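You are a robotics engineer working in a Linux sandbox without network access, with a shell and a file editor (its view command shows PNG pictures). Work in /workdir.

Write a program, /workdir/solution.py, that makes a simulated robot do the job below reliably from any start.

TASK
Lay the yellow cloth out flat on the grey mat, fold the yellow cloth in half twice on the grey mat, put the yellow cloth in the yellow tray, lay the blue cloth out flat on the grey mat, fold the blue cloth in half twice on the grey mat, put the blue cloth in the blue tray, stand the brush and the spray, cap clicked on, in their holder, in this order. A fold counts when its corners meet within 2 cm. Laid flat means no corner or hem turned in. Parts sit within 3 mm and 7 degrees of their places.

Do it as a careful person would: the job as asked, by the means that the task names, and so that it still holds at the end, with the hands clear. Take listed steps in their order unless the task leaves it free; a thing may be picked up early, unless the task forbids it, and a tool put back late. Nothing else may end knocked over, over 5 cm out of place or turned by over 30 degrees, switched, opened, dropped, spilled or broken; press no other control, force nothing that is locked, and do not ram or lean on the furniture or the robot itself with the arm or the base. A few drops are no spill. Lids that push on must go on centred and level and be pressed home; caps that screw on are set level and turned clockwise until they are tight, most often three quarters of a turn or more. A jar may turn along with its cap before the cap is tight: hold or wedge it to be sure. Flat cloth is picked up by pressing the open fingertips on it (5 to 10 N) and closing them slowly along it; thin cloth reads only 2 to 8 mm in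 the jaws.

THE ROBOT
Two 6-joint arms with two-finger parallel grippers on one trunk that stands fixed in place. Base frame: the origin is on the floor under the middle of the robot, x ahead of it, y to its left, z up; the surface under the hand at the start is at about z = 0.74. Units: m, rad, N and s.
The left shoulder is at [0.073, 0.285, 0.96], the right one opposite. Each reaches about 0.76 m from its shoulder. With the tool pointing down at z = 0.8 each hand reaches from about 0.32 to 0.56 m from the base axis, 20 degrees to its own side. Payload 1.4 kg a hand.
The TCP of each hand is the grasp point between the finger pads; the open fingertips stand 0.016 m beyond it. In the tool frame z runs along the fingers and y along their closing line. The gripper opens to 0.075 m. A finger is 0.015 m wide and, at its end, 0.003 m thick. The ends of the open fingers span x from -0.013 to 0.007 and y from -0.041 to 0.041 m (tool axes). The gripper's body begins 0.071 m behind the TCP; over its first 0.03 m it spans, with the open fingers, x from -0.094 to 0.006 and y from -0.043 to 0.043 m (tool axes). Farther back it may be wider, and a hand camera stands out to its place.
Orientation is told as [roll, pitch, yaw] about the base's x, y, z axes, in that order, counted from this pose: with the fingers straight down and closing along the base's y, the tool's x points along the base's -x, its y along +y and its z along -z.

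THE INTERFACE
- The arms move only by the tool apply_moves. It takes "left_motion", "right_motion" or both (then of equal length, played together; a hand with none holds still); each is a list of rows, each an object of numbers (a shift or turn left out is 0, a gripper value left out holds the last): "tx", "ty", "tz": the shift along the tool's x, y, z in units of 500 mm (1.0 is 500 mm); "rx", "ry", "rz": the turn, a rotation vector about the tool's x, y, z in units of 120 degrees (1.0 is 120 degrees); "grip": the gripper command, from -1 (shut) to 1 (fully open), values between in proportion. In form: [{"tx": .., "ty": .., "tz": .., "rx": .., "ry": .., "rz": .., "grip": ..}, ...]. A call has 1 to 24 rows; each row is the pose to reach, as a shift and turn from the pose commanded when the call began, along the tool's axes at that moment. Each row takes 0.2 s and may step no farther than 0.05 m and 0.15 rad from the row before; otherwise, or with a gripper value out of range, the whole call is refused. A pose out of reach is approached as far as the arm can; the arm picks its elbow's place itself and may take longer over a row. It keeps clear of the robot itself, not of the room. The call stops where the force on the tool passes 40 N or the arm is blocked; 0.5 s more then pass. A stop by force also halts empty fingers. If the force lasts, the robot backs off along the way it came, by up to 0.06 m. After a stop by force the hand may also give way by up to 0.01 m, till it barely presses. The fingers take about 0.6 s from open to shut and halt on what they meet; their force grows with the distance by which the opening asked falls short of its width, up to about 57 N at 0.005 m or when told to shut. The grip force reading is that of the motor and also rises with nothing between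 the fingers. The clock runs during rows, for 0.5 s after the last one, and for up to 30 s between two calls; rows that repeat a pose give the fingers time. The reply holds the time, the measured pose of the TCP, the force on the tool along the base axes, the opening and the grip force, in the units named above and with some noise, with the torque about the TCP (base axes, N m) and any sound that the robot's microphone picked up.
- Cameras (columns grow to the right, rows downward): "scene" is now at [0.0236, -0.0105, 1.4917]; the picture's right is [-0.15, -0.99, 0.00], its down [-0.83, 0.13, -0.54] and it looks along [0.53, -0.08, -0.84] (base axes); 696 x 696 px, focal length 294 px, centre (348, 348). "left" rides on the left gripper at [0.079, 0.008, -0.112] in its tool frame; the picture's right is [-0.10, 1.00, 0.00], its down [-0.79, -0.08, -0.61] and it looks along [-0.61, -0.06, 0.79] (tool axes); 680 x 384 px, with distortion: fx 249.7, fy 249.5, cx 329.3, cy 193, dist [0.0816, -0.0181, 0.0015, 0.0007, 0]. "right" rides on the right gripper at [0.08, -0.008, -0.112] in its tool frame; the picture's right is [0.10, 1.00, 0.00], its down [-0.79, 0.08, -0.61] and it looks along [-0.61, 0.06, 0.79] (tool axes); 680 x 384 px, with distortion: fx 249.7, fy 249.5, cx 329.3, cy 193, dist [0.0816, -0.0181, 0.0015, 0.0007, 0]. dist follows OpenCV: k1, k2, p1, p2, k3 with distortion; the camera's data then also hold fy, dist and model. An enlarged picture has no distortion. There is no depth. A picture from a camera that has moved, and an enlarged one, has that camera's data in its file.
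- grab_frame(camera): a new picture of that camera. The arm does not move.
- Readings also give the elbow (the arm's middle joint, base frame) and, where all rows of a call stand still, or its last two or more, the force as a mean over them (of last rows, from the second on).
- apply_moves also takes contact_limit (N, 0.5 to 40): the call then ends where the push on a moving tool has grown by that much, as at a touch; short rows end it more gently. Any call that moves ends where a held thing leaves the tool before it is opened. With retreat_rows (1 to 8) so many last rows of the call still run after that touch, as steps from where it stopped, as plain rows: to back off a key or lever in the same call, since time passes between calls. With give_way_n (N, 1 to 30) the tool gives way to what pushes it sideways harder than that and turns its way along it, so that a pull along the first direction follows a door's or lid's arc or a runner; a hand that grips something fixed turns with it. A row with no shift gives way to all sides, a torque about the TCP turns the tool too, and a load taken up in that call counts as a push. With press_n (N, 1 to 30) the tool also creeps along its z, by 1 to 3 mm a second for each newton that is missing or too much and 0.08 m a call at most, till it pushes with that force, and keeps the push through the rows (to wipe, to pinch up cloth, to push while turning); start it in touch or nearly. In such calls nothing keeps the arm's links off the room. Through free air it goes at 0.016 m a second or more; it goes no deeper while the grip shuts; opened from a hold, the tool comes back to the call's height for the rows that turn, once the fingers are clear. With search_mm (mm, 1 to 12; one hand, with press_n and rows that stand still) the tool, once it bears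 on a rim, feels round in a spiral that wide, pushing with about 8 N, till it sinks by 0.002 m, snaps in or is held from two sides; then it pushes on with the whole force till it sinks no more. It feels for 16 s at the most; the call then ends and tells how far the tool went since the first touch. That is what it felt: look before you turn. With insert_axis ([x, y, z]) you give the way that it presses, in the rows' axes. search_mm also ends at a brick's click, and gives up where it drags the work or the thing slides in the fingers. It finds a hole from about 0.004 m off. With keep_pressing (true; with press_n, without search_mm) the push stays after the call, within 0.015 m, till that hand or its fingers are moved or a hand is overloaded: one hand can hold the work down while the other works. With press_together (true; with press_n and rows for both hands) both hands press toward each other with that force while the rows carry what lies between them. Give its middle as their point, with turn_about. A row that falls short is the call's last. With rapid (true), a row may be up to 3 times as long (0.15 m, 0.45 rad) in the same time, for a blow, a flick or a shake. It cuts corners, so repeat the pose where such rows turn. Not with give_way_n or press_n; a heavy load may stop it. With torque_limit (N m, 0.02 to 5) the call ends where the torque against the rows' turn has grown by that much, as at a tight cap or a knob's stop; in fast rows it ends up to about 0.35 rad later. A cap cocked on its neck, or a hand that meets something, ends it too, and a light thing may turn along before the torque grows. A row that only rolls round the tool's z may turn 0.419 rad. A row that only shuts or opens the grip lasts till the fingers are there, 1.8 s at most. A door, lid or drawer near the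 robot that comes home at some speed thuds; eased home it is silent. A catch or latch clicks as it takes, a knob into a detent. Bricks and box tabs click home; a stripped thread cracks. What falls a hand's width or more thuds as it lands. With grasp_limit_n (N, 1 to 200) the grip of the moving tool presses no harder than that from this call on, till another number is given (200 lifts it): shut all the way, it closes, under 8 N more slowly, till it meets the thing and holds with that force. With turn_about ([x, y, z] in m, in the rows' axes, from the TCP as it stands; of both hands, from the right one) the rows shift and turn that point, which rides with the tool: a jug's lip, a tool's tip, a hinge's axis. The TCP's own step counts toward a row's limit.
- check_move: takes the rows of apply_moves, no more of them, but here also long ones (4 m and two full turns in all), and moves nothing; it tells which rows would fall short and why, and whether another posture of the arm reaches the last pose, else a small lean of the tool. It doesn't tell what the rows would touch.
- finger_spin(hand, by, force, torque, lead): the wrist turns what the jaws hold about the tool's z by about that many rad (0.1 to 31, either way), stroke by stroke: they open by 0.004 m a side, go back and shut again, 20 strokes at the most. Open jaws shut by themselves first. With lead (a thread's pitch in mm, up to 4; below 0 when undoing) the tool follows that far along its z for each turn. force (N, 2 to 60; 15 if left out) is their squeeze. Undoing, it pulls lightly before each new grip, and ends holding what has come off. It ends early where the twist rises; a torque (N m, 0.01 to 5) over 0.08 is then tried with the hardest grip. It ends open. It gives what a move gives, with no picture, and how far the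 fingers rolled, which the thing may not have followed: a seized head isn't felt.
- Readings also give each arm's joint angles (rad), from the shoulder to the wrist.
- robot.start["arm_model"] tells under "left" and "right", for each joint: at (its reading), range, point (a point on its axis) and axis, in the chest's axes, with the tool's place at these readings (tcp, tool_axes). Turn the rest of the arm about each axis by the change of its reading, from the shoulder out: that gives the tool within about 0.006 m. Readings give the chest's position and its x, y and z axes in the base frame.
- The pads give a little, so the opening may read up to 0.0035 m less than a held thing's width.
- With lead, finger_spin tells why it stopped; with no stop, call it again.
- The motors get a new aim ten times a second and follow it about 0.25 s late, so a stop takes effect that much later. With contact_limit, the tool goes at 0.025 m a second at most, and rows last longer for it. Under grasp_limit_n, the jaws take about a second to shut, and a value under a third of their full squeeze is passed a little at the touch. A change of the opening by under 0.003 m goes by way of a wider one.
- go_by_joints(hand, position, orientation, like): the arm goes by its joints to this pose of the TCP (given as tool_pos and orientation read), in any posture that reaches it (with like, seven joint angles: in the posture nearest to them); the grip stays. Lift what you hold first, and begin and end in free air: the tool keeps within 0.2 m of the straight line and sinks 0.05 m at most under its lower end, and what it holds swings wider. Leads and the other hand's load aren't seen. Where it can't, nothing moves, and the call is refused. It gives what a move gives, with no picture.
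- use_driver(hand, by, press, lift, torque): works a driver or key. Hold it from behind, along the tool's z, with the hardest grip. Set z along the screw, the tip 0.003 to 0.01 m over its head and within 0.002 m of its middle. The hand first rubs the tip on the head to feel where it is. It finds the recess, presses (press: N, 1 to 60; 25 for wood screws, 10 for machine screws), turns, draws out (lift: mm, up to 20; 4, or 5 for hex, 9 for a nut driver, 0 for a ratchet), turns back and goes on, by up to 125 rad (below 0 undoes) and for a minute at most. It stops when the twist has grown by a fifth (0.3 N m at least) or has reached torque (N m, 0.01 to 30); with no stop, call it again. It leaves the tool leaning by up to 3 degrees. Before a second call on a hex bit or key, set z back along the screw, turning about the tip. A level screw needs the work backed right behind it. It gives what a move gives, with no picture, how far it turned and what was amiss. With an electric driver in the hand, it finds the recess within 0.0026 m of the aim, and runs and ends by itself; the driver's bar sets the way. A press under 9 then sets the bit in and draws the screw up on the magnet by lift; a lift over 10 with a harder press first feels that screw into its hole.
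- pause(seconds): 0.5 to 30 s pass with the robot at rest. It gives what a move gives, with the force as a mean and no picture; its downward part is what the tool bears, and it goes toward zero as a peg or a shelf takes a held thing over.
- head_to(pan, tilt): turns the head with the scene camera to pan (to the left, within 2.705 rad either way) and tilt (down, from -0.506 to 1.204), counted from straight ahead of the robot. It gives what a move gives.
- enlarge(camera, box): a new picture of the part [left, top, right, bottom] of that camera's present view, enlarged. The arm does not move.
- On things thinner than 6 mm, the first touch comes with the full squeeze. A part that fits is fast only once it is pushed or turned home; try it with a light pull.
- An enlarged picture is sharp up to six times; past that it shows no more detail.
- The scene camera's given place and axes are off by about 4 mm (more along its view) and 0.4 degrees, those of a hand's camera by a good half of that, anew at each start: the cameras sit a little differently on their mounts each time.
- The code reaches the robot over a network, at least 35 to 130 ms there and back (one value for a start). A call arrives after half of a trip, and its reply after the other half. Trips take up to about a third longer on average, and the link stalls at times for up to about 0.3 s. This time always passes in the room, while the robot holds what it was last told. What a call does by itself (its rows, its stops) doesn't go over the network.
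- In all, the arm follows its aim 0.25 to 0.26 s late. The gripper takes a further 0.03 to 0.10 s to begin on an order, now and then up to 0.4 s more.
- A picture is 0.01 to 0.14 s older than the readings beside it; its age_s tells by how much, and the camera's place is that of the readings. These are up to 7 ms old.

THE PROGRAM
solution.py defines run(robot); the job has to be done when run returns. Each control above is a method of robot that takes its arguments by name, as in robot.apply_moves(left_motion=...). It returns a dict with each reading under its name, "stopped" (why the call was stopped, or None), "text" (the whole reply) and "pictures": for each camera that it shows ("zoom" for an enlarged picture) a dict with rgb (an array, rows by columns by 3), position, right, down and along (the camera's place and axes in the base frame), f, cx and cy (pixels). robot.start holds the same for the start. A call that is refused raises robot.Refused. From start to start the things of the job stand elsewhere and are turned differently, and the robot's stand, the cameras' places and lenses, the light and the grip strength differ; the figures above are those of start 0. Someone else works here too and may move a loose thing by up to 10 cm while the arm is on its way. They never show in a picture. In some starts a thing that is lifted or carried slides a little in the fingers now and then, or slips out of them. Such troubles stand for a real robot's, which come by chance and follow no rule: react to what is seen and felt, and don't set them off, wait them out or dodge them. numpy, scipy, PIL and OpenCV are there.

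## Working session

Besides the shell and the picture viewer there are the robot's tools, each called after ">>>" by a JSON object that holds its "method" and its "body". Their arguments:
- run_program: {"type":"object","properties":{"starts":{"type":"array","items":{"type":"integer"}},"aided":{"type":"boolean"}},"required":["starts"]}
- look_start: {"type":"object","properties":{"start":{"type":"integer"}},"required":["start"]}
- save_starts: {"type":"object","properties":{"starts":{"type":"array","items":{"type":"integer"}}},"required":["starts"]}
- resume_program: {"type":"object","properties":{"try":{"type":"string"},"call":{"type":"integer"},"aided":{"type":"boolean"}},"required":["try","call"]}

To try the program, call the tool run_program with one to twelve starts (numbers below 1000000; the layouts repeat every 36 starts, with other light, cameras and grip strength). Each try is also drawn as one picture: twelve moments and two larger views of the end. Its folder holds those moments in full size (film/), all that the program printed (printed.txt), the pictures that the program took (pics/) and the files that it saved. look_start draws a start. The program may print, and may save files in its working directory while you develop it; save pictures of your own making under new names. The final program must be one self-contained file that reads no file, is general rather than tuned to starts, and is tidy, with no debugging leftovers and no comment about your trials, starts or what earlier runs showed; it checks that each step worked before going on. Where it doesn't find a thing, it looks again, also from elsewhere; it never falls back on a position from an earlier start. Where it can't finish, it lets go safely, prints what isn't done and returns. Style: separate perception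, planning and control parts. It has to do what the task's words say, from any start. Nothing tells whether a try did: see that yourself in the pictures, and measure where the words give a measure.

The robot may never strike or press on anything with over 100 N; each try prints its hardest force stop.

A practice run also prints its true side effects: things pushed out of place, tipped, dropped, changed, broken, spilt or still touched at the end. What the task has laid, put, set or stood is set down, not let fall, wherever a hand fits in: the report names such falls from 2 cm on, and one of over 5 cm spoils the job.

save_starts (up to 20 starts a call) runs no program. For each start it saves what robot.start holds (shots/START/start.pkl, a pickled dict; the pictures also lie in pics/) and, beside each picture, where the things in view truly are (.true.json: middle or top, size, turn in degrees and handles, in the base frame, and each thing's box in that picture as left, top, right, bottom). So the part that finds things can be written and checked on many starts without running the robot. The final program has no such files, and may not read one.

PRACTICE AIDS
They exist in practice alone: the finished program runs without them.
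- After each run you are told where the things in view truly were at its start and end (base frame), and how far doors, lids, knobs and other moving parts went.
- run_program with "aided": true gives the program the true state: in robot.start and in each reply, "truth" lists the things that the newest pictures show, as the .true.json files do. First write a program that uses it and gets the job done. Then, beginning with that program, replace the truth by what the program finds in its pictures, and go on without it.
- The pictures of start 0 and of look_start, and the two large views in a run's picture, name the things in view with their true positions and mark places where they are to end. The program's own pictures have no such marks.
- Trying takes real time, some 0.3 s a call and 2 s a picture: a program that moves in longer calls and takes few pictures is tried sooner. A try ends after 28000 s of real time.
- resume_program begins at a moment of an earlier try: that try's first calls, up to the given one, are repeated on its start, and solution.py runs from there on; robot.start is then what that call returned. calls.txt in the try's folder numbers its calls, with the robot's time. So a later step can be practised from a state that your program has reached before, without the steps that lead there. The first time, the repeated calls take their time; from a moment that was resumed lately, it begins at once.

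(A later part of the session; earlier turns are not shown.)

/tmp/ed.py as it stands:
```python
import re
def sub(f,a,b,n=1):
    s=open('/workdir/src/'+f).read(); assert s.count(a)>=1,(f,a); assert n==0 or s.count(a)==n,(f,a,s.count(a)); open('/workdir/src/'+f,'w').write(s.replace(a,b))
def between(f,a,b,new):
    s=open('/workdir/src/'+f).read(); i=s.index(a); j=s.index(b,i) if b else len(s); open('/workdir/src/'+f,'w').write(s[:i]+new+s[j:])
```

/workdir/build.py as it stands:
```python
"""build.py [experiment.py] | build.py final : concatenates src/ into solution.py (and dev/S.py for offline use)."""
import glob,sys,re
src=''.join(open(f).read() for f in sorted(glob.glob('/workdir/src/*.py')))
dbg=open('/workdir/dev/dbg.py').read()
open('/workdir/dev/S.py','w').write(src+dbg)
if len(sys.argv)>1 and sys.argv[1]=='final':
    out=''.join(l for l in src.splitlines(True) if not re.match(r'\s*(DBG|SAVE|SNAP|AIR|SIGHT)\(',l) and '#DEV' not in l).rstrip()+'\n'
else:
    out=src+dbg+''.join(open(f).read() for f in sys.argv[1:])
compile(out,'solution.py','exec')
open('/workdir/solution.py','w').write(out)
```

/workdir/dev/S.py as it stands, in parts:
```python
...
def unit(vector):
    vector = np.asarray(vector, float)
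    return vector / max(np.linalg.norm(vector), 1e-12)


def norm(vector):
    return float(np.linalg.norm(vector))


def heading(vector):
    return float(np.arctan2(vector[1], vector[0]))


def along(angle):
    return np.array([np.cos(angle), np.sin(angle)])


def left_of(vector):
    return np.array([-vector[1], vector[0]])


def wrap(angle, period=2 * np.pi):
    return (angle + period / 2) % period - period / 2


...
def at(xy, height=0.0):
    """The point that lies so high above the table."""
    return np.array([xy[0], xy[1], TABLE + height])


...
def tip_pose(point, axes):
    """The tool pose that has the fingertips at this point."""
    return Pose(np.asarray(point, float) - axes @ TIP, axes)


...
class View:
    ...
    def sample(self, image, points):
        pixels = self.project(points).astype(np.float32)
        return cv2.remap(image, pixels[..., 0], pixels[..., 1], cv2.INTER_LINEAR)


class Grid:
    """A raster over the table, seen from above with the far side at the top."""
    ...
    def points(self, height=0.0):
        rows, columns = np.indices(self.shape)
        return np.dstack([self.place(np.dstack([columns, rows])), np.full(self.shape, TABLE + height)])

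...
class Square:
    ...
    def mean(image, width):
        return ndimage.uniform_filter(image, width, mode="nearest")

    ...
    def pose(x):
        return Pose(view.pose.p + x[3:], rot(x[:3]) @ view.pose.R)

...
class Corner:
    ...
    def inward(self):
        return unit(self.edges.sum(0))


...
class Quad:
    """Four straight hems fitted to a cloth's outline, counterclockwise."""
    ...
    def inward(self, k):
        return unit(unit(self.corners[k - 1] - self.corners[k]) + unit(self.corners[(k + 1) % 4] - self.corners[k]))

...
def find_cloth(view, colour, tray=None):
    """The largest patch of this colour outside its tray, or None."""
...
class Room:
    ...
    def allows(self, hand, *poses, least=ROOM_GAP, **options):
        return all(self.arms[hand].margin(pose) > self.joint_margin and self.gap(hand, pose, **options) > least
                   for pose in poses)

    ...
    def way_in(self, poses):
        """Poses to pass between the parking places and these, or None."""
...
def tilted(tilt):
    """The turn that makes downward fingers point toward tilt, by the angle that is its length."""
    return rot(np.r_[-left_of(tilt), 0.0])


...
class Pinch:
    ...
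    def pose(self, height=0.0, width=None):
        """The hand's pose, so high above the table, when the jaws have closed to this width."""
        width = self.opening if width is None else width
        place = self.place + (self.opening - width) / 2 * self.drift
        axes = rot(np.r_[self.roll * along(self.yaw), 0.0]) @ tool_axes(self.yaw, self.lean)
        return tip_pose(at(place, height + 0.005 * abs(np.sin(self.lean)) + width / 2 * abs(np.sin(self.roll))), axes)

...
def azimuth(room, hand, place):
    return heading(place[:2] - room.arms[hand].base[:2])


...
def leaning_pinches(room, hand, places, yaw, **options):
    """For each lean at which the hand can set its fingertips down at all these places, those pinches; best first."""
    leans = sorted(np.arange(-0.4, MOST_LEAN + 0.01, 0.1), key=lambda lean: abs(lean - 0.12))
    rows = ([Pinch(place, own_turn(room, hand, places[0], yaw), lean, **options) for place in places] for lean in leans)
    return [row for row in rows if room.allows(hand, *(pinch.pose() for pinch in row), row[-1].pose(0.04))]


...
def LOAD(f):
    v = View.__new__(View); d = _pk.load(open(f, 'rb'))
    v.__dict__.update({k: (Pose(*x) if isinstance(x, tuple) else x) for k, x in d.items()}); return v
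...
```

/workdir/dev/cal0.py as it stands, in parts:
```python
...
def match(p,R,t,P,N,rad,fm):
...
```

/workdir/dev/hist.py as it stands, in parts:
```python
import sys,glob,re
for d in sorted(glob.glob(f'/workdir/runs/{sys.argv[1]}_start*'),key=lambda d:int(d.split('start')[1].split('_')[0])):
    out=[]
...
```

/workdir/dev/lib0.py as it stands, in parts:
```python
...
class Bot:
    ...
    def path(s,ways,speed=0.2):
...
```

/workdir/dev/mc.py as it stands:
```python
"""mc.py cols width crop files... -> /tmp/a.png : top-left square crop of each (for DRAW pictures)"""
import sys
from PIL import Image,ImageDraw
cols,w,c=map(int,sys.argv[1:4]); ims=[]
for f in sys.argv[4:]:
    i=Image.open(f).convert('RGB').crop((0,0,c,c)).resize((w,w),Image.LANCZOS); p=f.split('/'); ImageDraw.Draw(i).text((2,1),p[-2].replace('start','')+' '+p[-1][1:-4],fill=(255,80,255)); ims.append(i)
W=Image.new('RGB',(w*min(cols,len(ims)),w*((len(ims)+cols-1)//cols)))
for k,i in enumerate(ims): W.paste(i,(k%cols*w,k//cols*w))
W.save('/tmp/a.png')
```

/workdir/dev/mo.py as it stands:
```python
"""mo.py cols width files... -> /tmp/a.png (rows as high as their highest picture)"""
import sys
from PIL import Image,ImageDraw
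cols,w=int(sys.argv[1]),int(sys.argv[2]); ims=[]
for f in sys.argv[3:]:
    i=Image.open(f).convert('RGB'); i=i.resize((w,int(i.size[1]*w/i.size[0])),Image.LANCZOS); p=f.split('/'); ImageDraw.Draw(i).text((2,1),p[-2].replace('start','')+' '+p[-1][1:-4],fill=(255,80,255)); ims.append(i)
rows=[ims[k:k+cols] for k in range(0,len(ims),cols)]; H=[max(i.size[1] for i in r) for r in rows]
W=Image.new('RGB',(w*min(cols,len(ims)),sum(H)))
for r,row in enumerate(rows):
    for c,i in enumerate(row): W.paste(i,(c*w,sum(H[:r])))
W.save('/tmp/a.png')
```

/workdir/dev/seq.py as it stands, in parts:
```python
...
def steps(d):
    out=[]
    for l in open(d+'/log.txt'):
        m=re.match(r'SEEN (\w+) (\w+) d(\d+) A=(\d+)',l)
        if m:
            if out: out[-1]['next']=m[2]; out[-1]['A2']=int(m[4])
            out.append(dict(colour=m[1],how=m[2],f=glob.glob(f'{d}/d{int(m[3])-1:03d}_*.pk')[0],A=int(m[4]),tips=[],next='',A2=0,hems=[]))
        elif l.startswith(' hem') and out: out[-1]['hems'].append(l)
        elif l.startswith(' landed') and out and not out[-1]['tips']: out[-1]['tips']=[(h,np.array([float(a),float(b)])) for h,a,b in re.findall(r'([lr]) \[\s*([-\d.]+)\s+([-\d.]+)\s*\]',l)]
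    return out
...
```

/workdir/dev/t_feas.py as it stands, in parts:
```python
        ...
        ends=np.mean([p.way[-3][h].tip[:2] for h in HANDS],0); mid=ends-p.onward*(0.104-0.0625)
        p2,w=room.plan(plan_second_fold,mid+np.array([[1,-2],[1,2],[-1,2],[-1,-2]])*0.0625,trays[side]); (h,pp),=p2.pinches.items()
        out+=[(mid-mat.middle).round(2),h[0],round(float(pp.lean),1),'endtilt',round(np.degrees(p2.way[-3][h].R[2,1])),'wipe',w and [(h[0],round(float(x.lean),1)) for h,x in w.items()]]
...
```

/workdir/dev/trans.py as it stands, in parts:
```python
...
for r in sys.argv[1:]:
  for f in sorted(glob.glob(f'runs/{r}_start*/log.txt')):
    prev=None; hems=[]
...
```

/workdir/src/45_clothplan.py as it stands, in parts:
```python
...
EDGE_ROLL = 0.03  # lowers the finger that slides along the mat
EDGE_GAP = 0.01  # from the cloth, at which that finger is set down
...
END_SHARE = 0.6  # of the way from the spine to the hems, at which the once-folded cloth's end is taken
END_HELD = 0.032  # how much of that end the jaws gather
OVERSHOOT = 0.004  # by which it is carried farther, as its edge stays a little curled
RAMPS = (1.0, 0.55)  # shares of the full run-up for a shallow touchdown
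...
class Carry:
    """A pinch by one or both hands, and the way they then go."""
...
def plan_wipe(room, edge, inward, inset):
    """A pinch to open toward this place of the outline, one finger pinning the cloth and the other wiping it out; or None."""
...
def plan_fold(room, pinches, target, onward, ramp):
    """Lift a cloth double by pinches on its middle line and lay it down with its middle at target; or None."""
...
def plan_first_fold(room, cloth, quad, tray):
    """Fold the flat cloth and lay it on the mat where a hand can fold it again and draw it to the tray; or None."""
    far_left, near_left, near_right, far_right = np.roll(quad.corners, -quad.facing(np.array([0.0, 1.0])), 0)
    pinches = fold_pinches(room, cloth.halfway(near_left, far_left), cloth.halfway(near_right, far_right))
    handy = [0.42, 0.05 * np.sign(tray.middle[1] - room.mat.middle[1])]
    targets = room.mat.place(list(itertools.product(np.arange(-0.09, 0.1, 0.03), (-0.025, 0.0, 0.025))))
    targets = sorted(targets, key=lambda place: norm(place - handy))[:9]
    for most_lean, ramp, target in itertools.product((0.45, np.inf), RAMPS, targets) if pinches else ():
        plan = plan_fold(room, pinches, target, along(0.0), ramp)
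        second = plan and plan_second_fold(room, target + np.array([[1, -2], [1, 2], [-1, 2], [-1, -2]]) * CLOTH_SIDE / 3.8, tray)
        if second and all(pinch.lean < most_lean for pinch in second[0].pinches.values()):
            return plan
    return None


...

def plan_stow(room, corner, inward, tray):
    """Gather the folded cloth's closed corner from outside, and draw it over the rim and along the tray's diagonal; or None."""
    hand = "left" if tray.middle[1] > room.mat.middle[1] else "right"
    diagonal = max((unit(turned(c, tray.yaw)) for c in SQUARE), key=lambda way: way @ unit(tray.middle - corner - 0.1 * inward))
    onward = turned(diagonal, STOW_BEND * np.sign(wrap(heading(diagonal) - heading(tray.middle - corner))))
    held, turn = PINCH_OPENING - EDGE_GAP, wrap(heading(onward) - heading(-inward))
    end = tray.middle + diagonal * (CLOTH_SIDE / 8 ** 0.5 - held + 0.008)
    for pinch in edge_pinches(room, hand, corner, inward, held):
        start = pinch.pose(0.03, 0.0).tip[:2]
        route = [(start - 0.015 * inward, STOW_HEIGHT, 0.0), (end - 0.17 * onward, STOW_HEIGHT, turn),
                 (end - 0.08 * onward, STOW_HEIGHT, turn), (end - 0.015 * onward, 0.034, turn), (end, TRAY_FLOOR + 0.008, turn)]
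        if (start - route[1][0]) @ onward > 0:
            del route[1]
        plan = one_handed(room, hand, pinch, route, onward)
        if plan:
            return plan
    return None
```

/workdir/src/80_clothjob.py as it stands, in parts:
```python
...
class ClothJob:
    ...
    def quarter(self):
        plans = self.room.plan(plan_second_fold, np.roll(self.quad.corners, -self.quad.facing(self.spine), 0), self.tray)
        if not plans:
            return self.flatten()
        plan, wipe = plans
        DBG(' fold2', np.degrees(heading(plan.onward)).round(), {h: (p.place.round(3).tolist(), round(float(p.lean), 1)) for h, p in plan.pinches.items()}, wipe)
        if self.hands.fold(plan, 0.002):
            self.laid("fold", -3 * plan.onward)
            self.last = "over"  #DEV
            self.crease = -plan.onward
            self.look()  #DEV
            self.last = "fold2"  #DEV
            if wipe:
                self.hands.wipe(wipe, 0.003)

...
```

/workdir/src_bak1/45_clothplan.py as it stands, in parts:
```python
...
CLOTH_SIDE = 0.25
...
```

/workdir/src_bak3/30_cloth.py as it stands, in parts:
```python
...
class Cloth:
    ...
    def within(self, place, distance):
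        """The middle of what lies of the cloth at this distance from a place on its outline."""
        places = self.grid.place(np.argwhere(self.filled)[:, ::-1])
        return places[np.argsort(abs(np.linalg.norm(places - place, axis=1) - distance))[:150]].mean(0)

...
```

>>> {"method": "resume_program", "body": {"try": "068_start113", "call": 91}}

```text
start 113: the program ran to its end; ended at 146 s after 40 calls; force stops 0; side effects: none; picture: runs/070_start113/film.png
truly, at the start (base frame, m): yellow cloth middle [0.307, 0.305, 0.754]; grey mat top [0.383, 0.01, 0.74], turned -90.0 degrees; yellow tray top [0.523, 0.282, 0.744], turned -90.0 degrees; blue cloth middle [0.35, -0.291, 0.752]; blue tray top [0.523, -0.262, 0.744], turned -90.0 degrees; screen spray middle [0.231, -0.522, 0.786], turned 78.0 degrees; dust brush middle [0.297, -0.468, 0.787], turned 169.0 degrees; spray cap middle [0.254, -0.343, 0.754], turned -115.0 degrees; parcel box right front ear middle [0.247, -0.701, 0.741], turned to -0.0 degrees (shut 90.0, open 0.0); parcel box inner wall middle [0.368, -0.648, 0.741], turned to -0.0 degrees (shut 90.0, open 0.0); mended phone middle [0.418, -0.565, 0.748], turned -174.0 degrees; parcel box wall top middle [0.368, -0.675, 0.741], turned to -0.0 degrees (shut 90.0, open 0.0); parcel box front wall middle [0.368, -0.703, 0.741], turned to -0.0 degrees (shut 90.0, open 0.0); parcel box right side middle [0.247, -0.793, 0.741], turned to 0.0 degrees (shut 90.0, open 0.0); yellow tray middle [0.523, 0.282, 0.75], turned -90.0 degrees; parcel box middle [0.368, -0.793, 0.741], turned -180.0 degrees
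truly, at the end (base frame, m): yellow cloth middle [0.307, 0.305, 0.754]; grey mat top [0.383, 0.01, 0.74], turned -90.0 degrees; yellow tray top [0.523, 0.282, 0.744], turned -90.0 degrees; blue cloth middle [0.425, 0.053, 0.745]; blue tray top [0.523, -0.262, 0.744], turned -90.0 degrees; screen spray middle [0.231, -0.522, 0.786], turned 78.0 degrees; dust brush middle [0.297, -0.468, 0.787], turned 169.0 degrees; spray cap middle [0.254, -0.343, 0.754], turned -115.0 degrees; yellow tray middle [0.523, 0.282, 0.75], turned -90.0 degrees; blue tray middle [0.523, -0.262, 0.75], turned -90.0 degrees
truly, parts that move: parcel box right front ear turns from 90 (shut) to 0 (open) degrees: -0 at the start, -0 to -0 on the way, -0 at the end; parcel box inner wall turns from 90 (shut) to 0 (open) degrees: -0 at the start, -0 to -0 on the way, -0 at the end; parcel box wall top turns from 90 (shut) to 0 (open) degrees: -0 at the start, -0 to -0 on the way, -0 at the end; parcel box front wall turns from 90 (shut) to 0 (open) degrees: -0 at the start, -0 to -0 on the way, -0 at the end; parcel box right side turns from 90 (shut) to 0 (open) degrees: 0 at the start, 0 to 0 on the way, 0 at the end; parcel box left front ear turns from 90 (shut) to 0 (open) degrees: -0 at the start, -0 to -0 on the way, -0 at the end
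```

```bash
cd /workdir; python3 dev/mo.py 1 1600 runs/069_start114/*steps.jpg runs/070_start113/*steps.jpg
```

```text
(no output)
```

View /tmp/a.png

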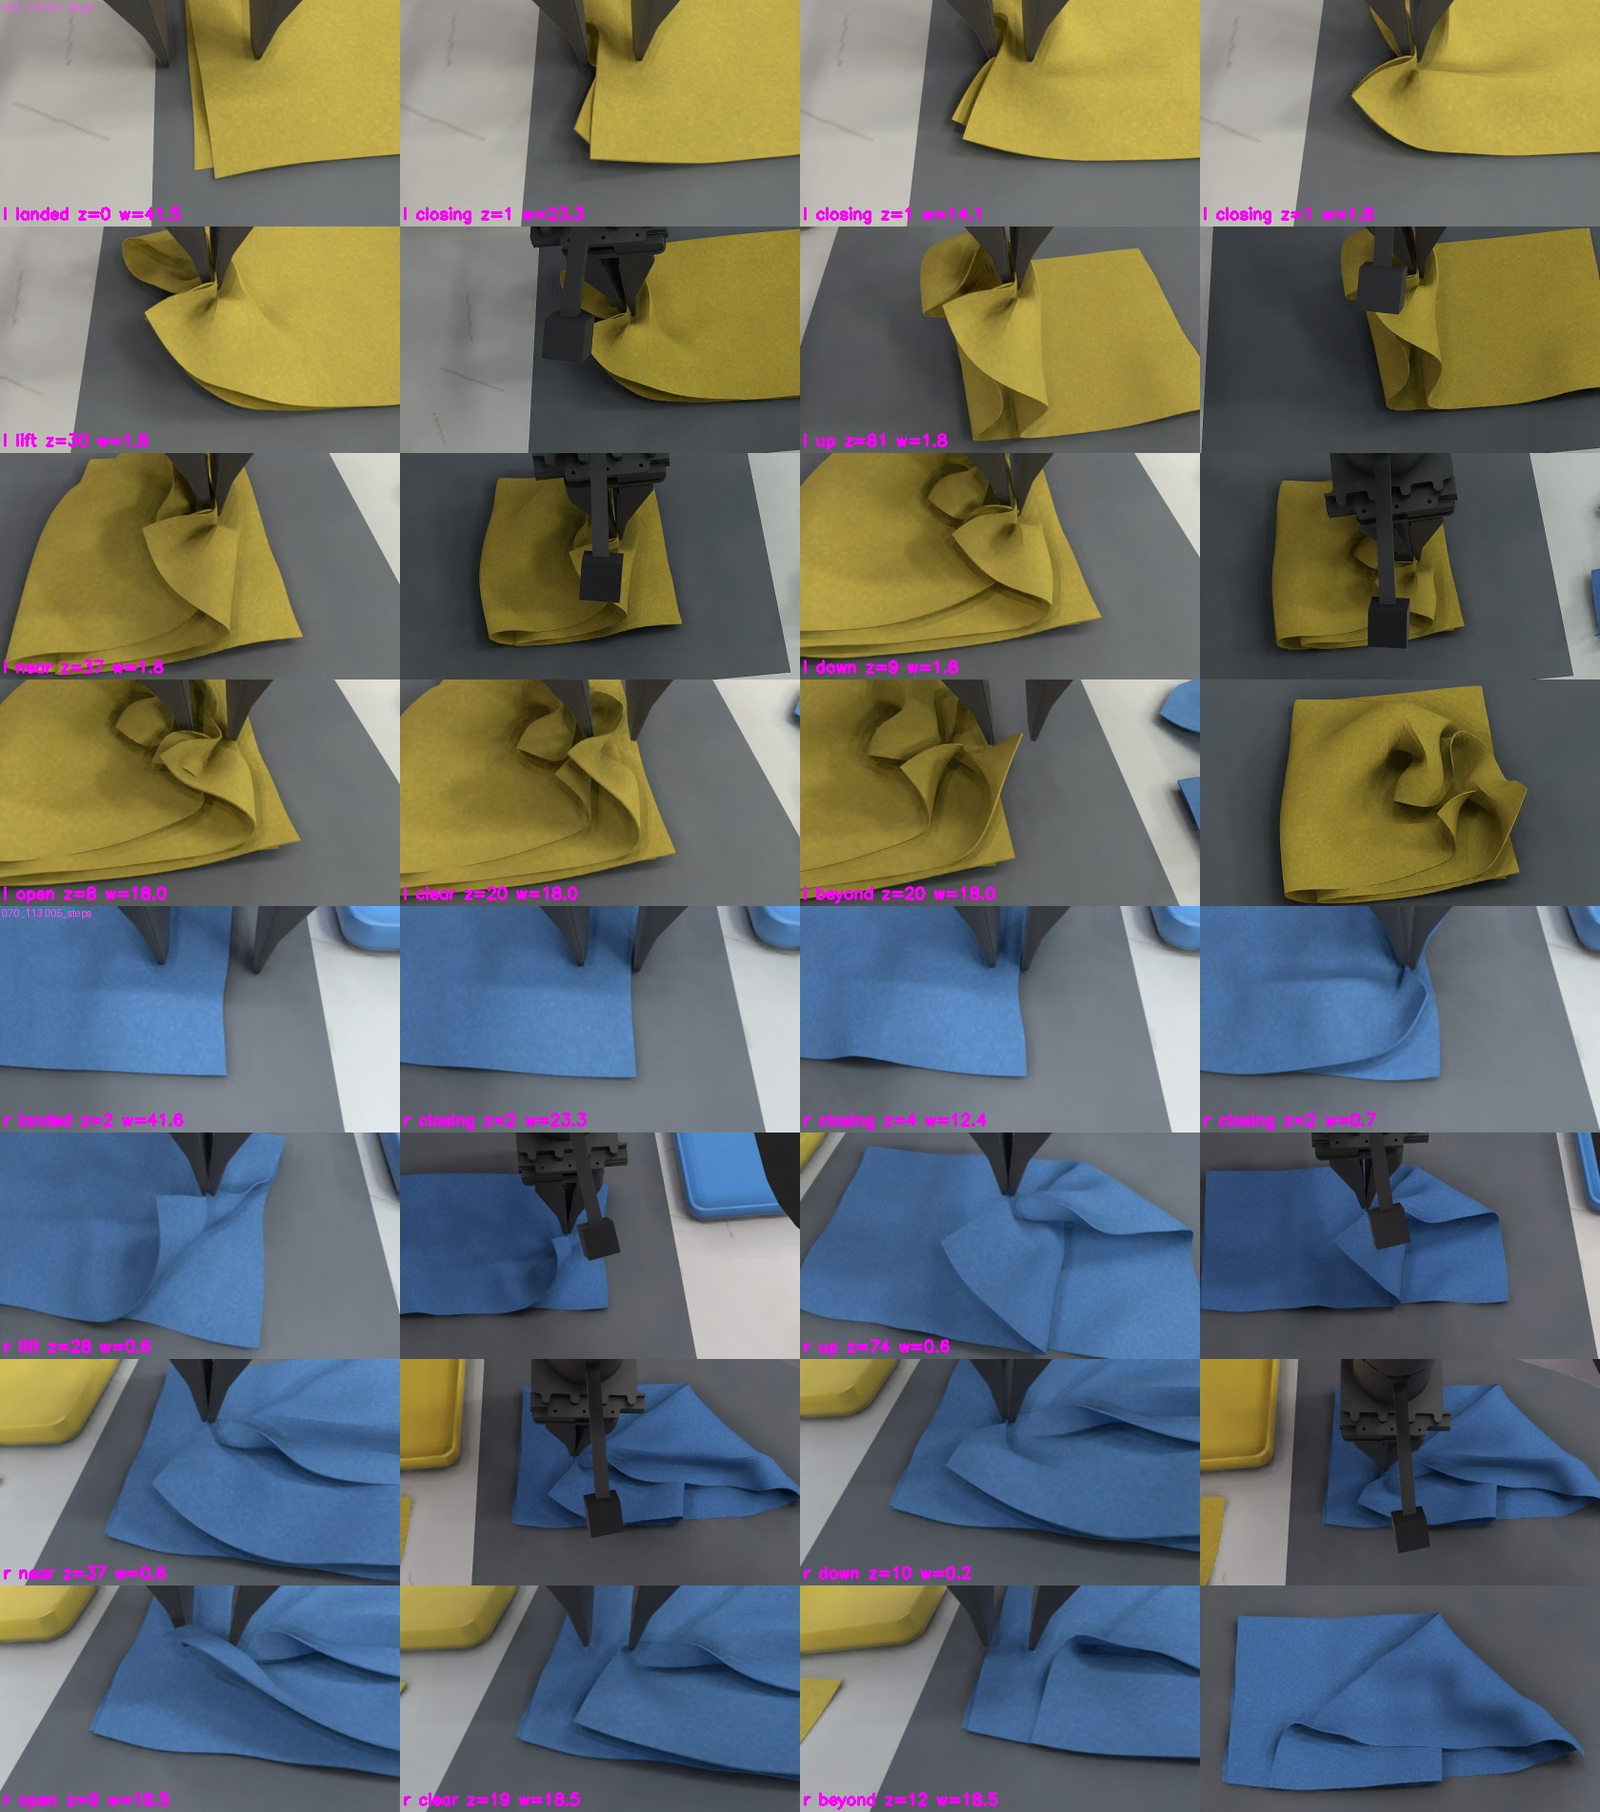

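```bash
cd /workdir && cat > /tmp/e.py <<'E'
import sys; sys.path.insert(0,'dev')
from ed import *
f='45_clothplan.py'
between(f,'''    handy = [0.42, 0.05''','''def plan_stow''','''    targets = room.mat.place(list(itertools.product(np.arange(-0.09, 0.1, 0.03), (-0.028, 0.0, 0.028))))
    strip = np.array([[1, -2], [1, 2], [-1, 2], [-1, -2]]) * CLOTH_SIDE / 3.7
    seconds = ((plan_second_fold(room, target + strip, tray), target) for target in targets if pinches and 0.37 < target[0] < 0.48)
    options = [(second[0] + 0.5 * (1 - ramp), ramp, target) for second, target in seconds if second for ramp in RAMPS]
    plans = (plan_fold(room, pinches, target, along(0.0), ramp) for _, ramp, target in sorted(options, key=lambda option: option[0]))
    return next(filter(None, plans), None)


def edge_pinches(room, hand, edge, inward, held):
    """Pinches that gather all layers from outside this place of the outline, against a finger that stays so far within."""
    pinches, opening = [], held + EDGE_GAP
    for yaw in sorted(heading(inward) + np.array([1, -1]) * np.pi / 2, key=lambda yaw: abs(wrap(yaw - azimuth(room, hand, edge)))):
        anchor, place = np.sign(left_of(along(yaw)) @ inward), edge + (held - opening / 2) * inward + 0.002 * along(yaw)
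        pinches += [pinch for pinch, in leaning_pinches(room, hand, [place], yaw, opening=opening, anchor=anchor, roll=anchor * EDGE_ROLL)]
    return pinches


def plan_second_fold(room, corners, tray):
    """Turn one end of the once-folded cloth, whose corners are given from its spine on, over onto the other; or None.

    Returns the cost, the carry and the wipe that opens the held edge. The closed corner is to face the tray.
    """
    ends = corners[:2] + END_SHARE * (corners[:1:-1] - corners[:2])
    start, end = sorted(ends, key=lambda place: norm(place - tray.middle))
    onward, spine = unit(end - start), corners[:2].mean(0)
    root, run = start + END_HELD * onward, norm(end - start) - 2 * END_HELD + OVERSHOOT
    steps = [(0.1 * run, 0.03, 0.15), (0.29 * run, 0.06, 0.45), (0.5 * run, 0.075, 0.8), (0.75 * run, 0.062, 1.0),
             (0.95 * run, 0.036, 1.0), (run, 0.015, 1.0), (run + 0.01, 0.019, 1.0), (run + 0.045, 0.019, 0.8)]
    options = [(abs(pinch.lean - 0.1) + 3 * (END_ROLLS[0] - roll), hand, pinch, roll)
               for hand in HANDS for pinch in edge_pinches(room, hand, start, onward, END_HELD) for roll in END_ROLLS]
    for cost, hand, pinch, roll in sorted(options, key=lambda option: option[0]):
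        way = [tip_pose(at(root + far * onward, height), tilted(-share * roll * onward) @ pinch.pose().R) for far, height, share in steps]
        if room.allows(hand, *way[::-1]) and room.way_in({hand: pinch.pose(0.04)}) is not None:
            return (plan_stow(room, spine, unit(onward - unit(spine - corners.mean(0))), tray)
                    and (cost, Carry({hand: pinch}, [{hand: pose} for pose in way], onward), plan_wipe(room, end, -onward, 0.06)))
    return None


''')
sub(f,'''OVERSHOOT = 0.004 ''','''END_ROLLS = (0.8, 0.65, 0.5, 0.25, 0.0)  # by which the hand turns along with that end, as far as it can
OVERSHOOT = 0.0 ''')
f='80_clothjob.py'
sub(f,'''        plan, wipe = plans''','''        _, plan, wipe = plans''')
sub(f,'''plan.pinches.items()}, wipe)''','''plan.pinches.items()}, bool(wipe))''')
E
python3 /tmp/e.py; sed -i 's/p2,w=room.plan/_,p2,w=room.plan/' dev/t_feas.py; python3 build.py dev/e37.py; (python3 dev/t_feas.py 0.483 0.533 > /tmp/h.txt &);  python3 dev/t_feas.py 0.383 0.433 | cut -c1-230; sleep 5; cat /tmp/h.txt
```

```text
[ 0.383 -0.04 ] | f1 0.5 [ 0.   -0.03] r 0.1 endtilt 40 wipe [('r', 0.1)] st (30, 0.3) | f1 0.5 [0.   0.03] l 0.4 endtilt -40 wipe [('l', 0.1)] st (-30, 0.1) 4s
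[0.383 0.01 ] | f1 0.5 [ 0.   -0.03] r 0.3 endtilt 40 wipe [('r', 0.1)] st (30, 0.2) | f1 0.5 [0.   0.03] l 0.2 endtilt -40 wipe [('l', 0.1)] st (-30, 0.3) 5s
[0.383 0.06 ] | f1 0.5 [ 0.03 -0.03] r 0.6 endtilt 40 wipe [('r', 0.1)] st (30, 0.2) | f1 0.5 [0. 0.] l 0.1 endtilt -40 wipe [('l', 0.1)] st (-30, 0.3) 5s
[0.383 0.11 ] | f1 0.5 [0.   0.03] l 0.5 endtilt 40 wipe [('l', 0.1)] st (30, 0.1) | f1 0.5 [ 0.   -0.03] l 0.1 endtilt -40 wipe [('l', 0.1)] st (-30, 0.4) 4s
[0.383 0.16 ] | f1 0.5 [0.   0.03] l 0.3 endtilt 40 wipe [('l', 0.1)] st (30, 0.1) | f1 0.5 [ 0.   -0.03] l 0.1 endtilt -40 wipe [('l', 0.1)] st (-30, 0.5) 4s
[ 0.433 -0.04 ] | f1 1.0 [ 0.   -0.03] r 0.2 endtilt 40 wipe [('r', 0.1)] st (30, 0.5) | f1 1.0 [0.   0.03] l 0.6 endtilt -40 wipe [('l', 0.1)] st (-30, 0.3) 4s
[0.433 0.01 ] | f1 1.0 [ 0.   -0.03] r 0.4 endtilt 40 wipe [('r', 0.1)] st (30, 0.4) | f1 1.0 [0.   0.03] l 0.3 endtilt -40 wipe [('l', 0.1)] st (-30, 0.4) 4s
[0.433 0.06 ] | f1 0.5 [-0.03  0.03] l 0.6 endtilt 33 wipe [('l', 0.1)] st (30, 0.1) | f1 1.0 [0.   0.03] l 0.2 endtilt -40 wipe [('l', 0.1)] st (-30, 0.5) 4s
[0.433 0.11 ] | f1 1.0 [0.   0.03] l 0.6 endtilt 40 wipe [('l', 0.1)] st (30, 0.1) | f1 1.0 [0. 0.] l 0.1 endtilt -40 wipe [('l', 0.1)] st (-30, 0.6) 4s
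[0.433 0.16 ] | f1 1.0 [0.   0.03] l 0.4 endtilt 40 wipe [('l', 0.1)] st (30, 0.1) | f1 1.0 [ 0.   -0.03] l 0.1 endtilt -40 wipe [('l', 0.1)] st (-30, 0.6) 4s
[ 0.483 -0.04 ] | f1 1.0 [-0.06 -0.03] r 0.2 endtilt 40 wipe [('r', 0.1)] st (30, 0.4) | f1 1.0 [-0.06  0.03] l 0.6 endtilt -40 wipe [('l', 0.1)] st (-30, 0.3) 4s
[0.483 0.01 ] | f1 1.0 [-0.06 -0.03] r 0.4 endtilt 40 wipe [('r', 0.1)] st (30, 0.3) | f1 1.0 [-0.06  0.03] l 0.3 endtilt -40 wipe [('l', 0.1)] st (-30, 0.4) 5s
[0.483 0.06 ] | f1 1.0 [-0.06 -0.03] r 0.7 endtilt 33 wipe [('r', 0.1)] st (30, 0.2) | f1 1.0 [-0.06  0.03] l 0.1 endtilt -40 wipe [('l', 0.1)] st (-30, 0.5) 4s
[0.483 0.11 ] | f1 1.0 [-0.06  0.03] l 0.6 endtilt 40 wipe [('l', 0.1)] st (30, 0.1) | f1 1.0 [-0.06  0.  ] l 0.1 endtilt -40 wipe [('l', 0.1)] st (-30, 0.6) 3s
[0.483 0.16 ] | f1 1.0 [-0.06  0.03] l 0.3 endtilt 40 wipe [('l', 0.1)] st (30, 0.1) | f1 1.0 [-0.06 -0.03] l 0.1 endtilt -40 wipe [('l', 0.1)] st (-30, 0.6) 3s
[ 0.533 -0.04 ] | f1 1.0 [-0.09 -0.03] r 0.3 endtilt 40 wipe [('r', 0.1)] st (30, 0.5) | f1 1.0 [-0.09  0.03] l 0.6 endtilt -40 wipe [('l', 0.1)] st (-30, 0.3) 2s
[0.533 0.01 ] | f1 1.0 [-0.09 -0.03] r 0.5 endtilt 40 wipe [('r', 0.1)] st (30, 0.4) | f1 1.0 [-0.09  0.03] l 0.4 endtilt -40 wipe [('l', 0.1)] st (-30, 0.4) 2s
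[0.533 0.06 ] | f1 1.0 [-0.09  0.03] l 0.7 endtilt 33 wipe [('l', 0.1)] st (30, 0.2) | f1 1.0 [-0.09  0.03] l 0.2 endtilt -40 wipe [('l', 0.1)] st (-30, 0.6) 2s
[0.533 0.11 ] | f1 1.0 [-0.09  0.03] l 0.6 endtilt 40 wipe [('l', 0.1)] st (30, 0.1) | f1 1.0 [-0.09  0.  ] l 0.1 endtilt -40 wipe [('l', 0.1)] st (-30, 0.6) 3s
[0.533 0.16 ] | f1 None | f1 None 0s
```

```bash
cd /workdir && python3 dev/mc.py 8 230 660 $(ls runs/068_start119/d0{49..79}_*.jpg runs/068_start116/d0{55..69}_*.jpg runs/068_start115/d0{46..59}_*.jpg runs/068_start118/d0{04..18}_*.jpg runs/068_start114/d0{70..75}_*.jpg 2>/dev/null | grep -v corner_open)
```

```text
(no output)
```

View /tmp/a.png

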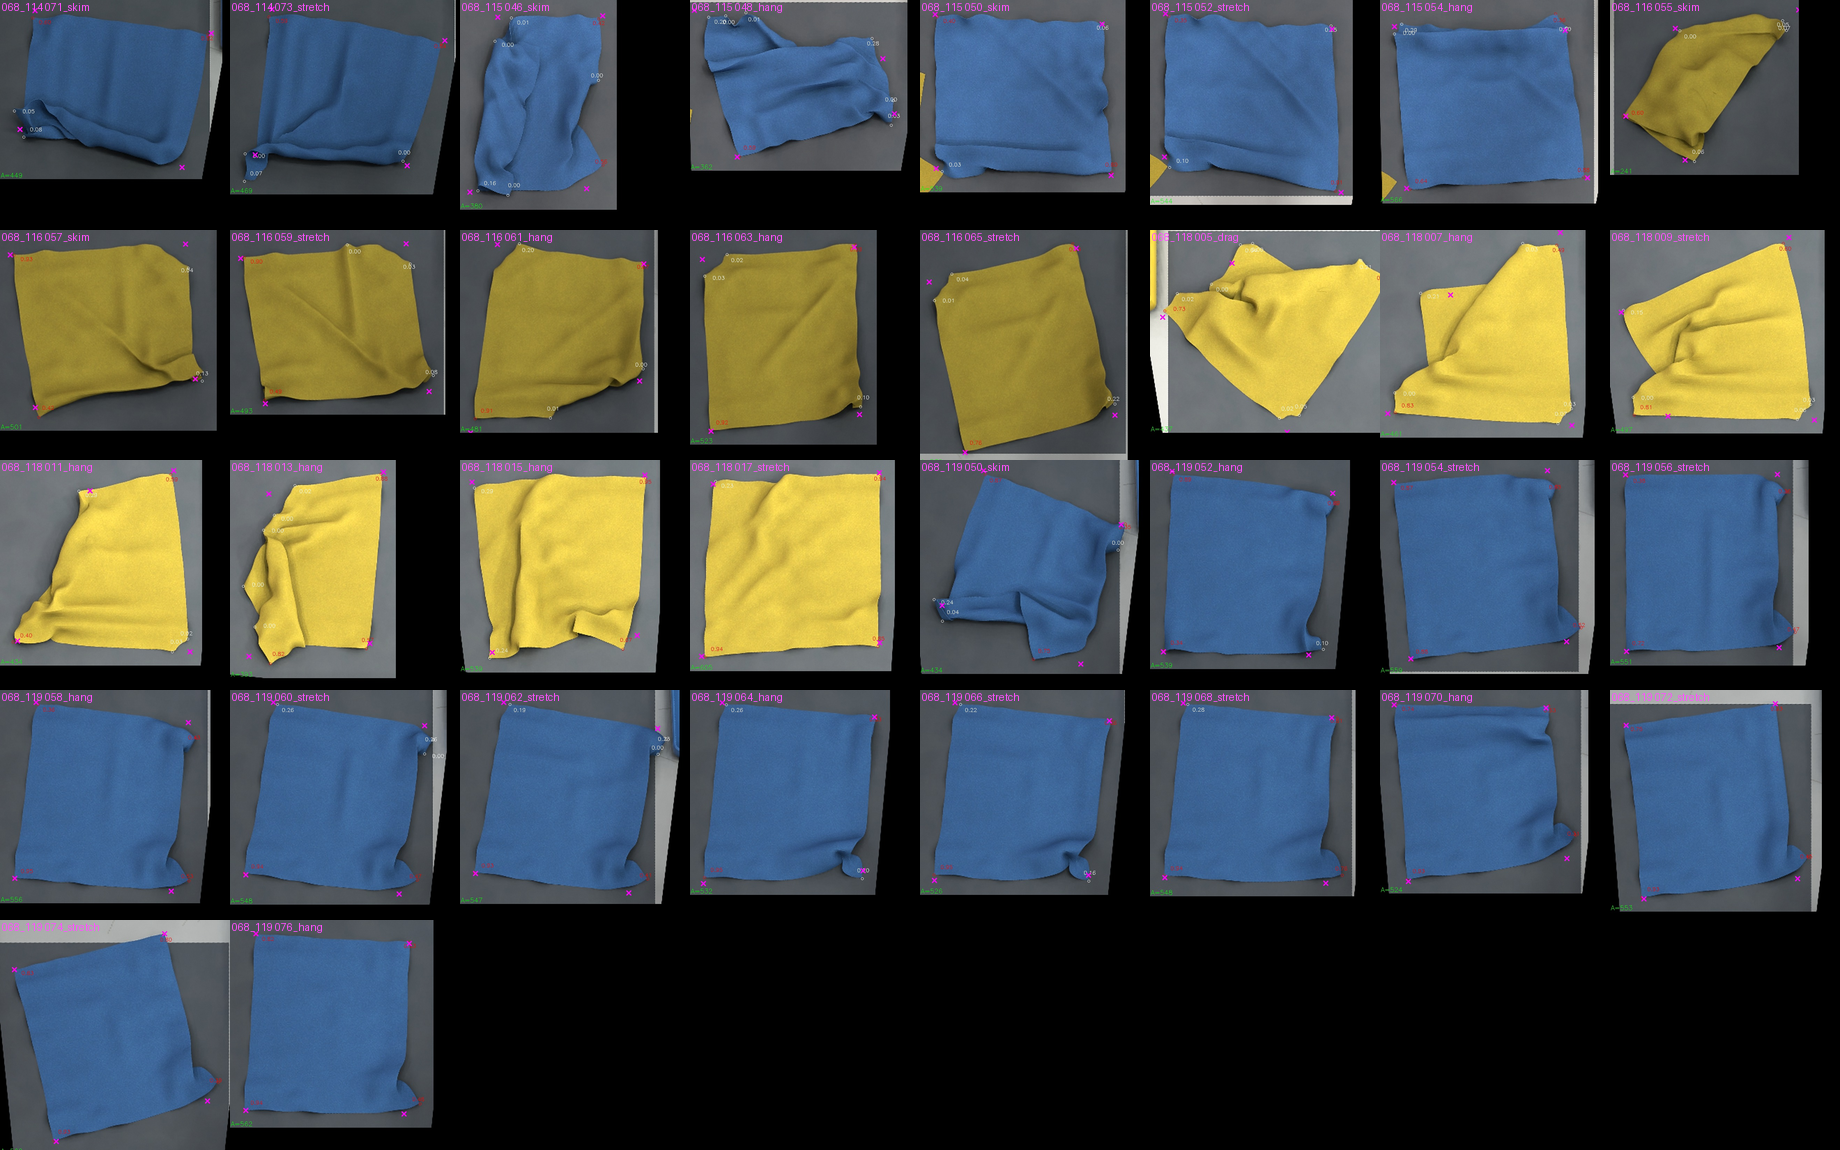

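```bash
cd /workdir && cat > dev/turns.py <<'E'
import sys,glob,re; sys.path.insert(0,'dev')
from S import *
rows=[]
for d in sorted(glob.glob(f'runs/{sys.argv[1]}_start*')):
    E=[(m[1],m[2],int(m[3])) for l in open(d+'/log.txt') for m in [re.match(r'SEEN (\w+) (\w+) d(\d+)',l)] if m]
    for i,(col,name,n) in enumerate(E):
        if name!=sys.argv[2]: continue
        ims=[]
        for col,nm,k in E[max(0,i-3):i+4]:
            cl=find_cloth(LOAD(f'{d}/d{k-1:03d}_{nm}.pk'),col); q=Quad(cl)
            sq=[max((c.square for c in cl.corners if norm(c.place-p)<0.016),default=0) for p in q.corners]; j=int(np.argmin(sq))
            g=Grid(q.corners[j]+0.028*q.inward(j),0.035,0.0004); im=cl.view.sample(cl.view.rgb,g.points(0.002)).copy()
            cv2.putText(im,f'{d[-3:]} {nm[:8]} {sq[j]:.2f} {q.corner_gaps[j]*1e3:.0f}',(2,12),0,0.42,(255,80,255),1); ims.append(im)
        rows.append(np.hstack(ims+[ims[0]*0]*(7-len(ims))))
cv2.imwrite('/tmp/a.png',np.vstack(rows)[...,::-1])
E
python3 dev/turns.py 068 turn
```

```text
(no output)
```

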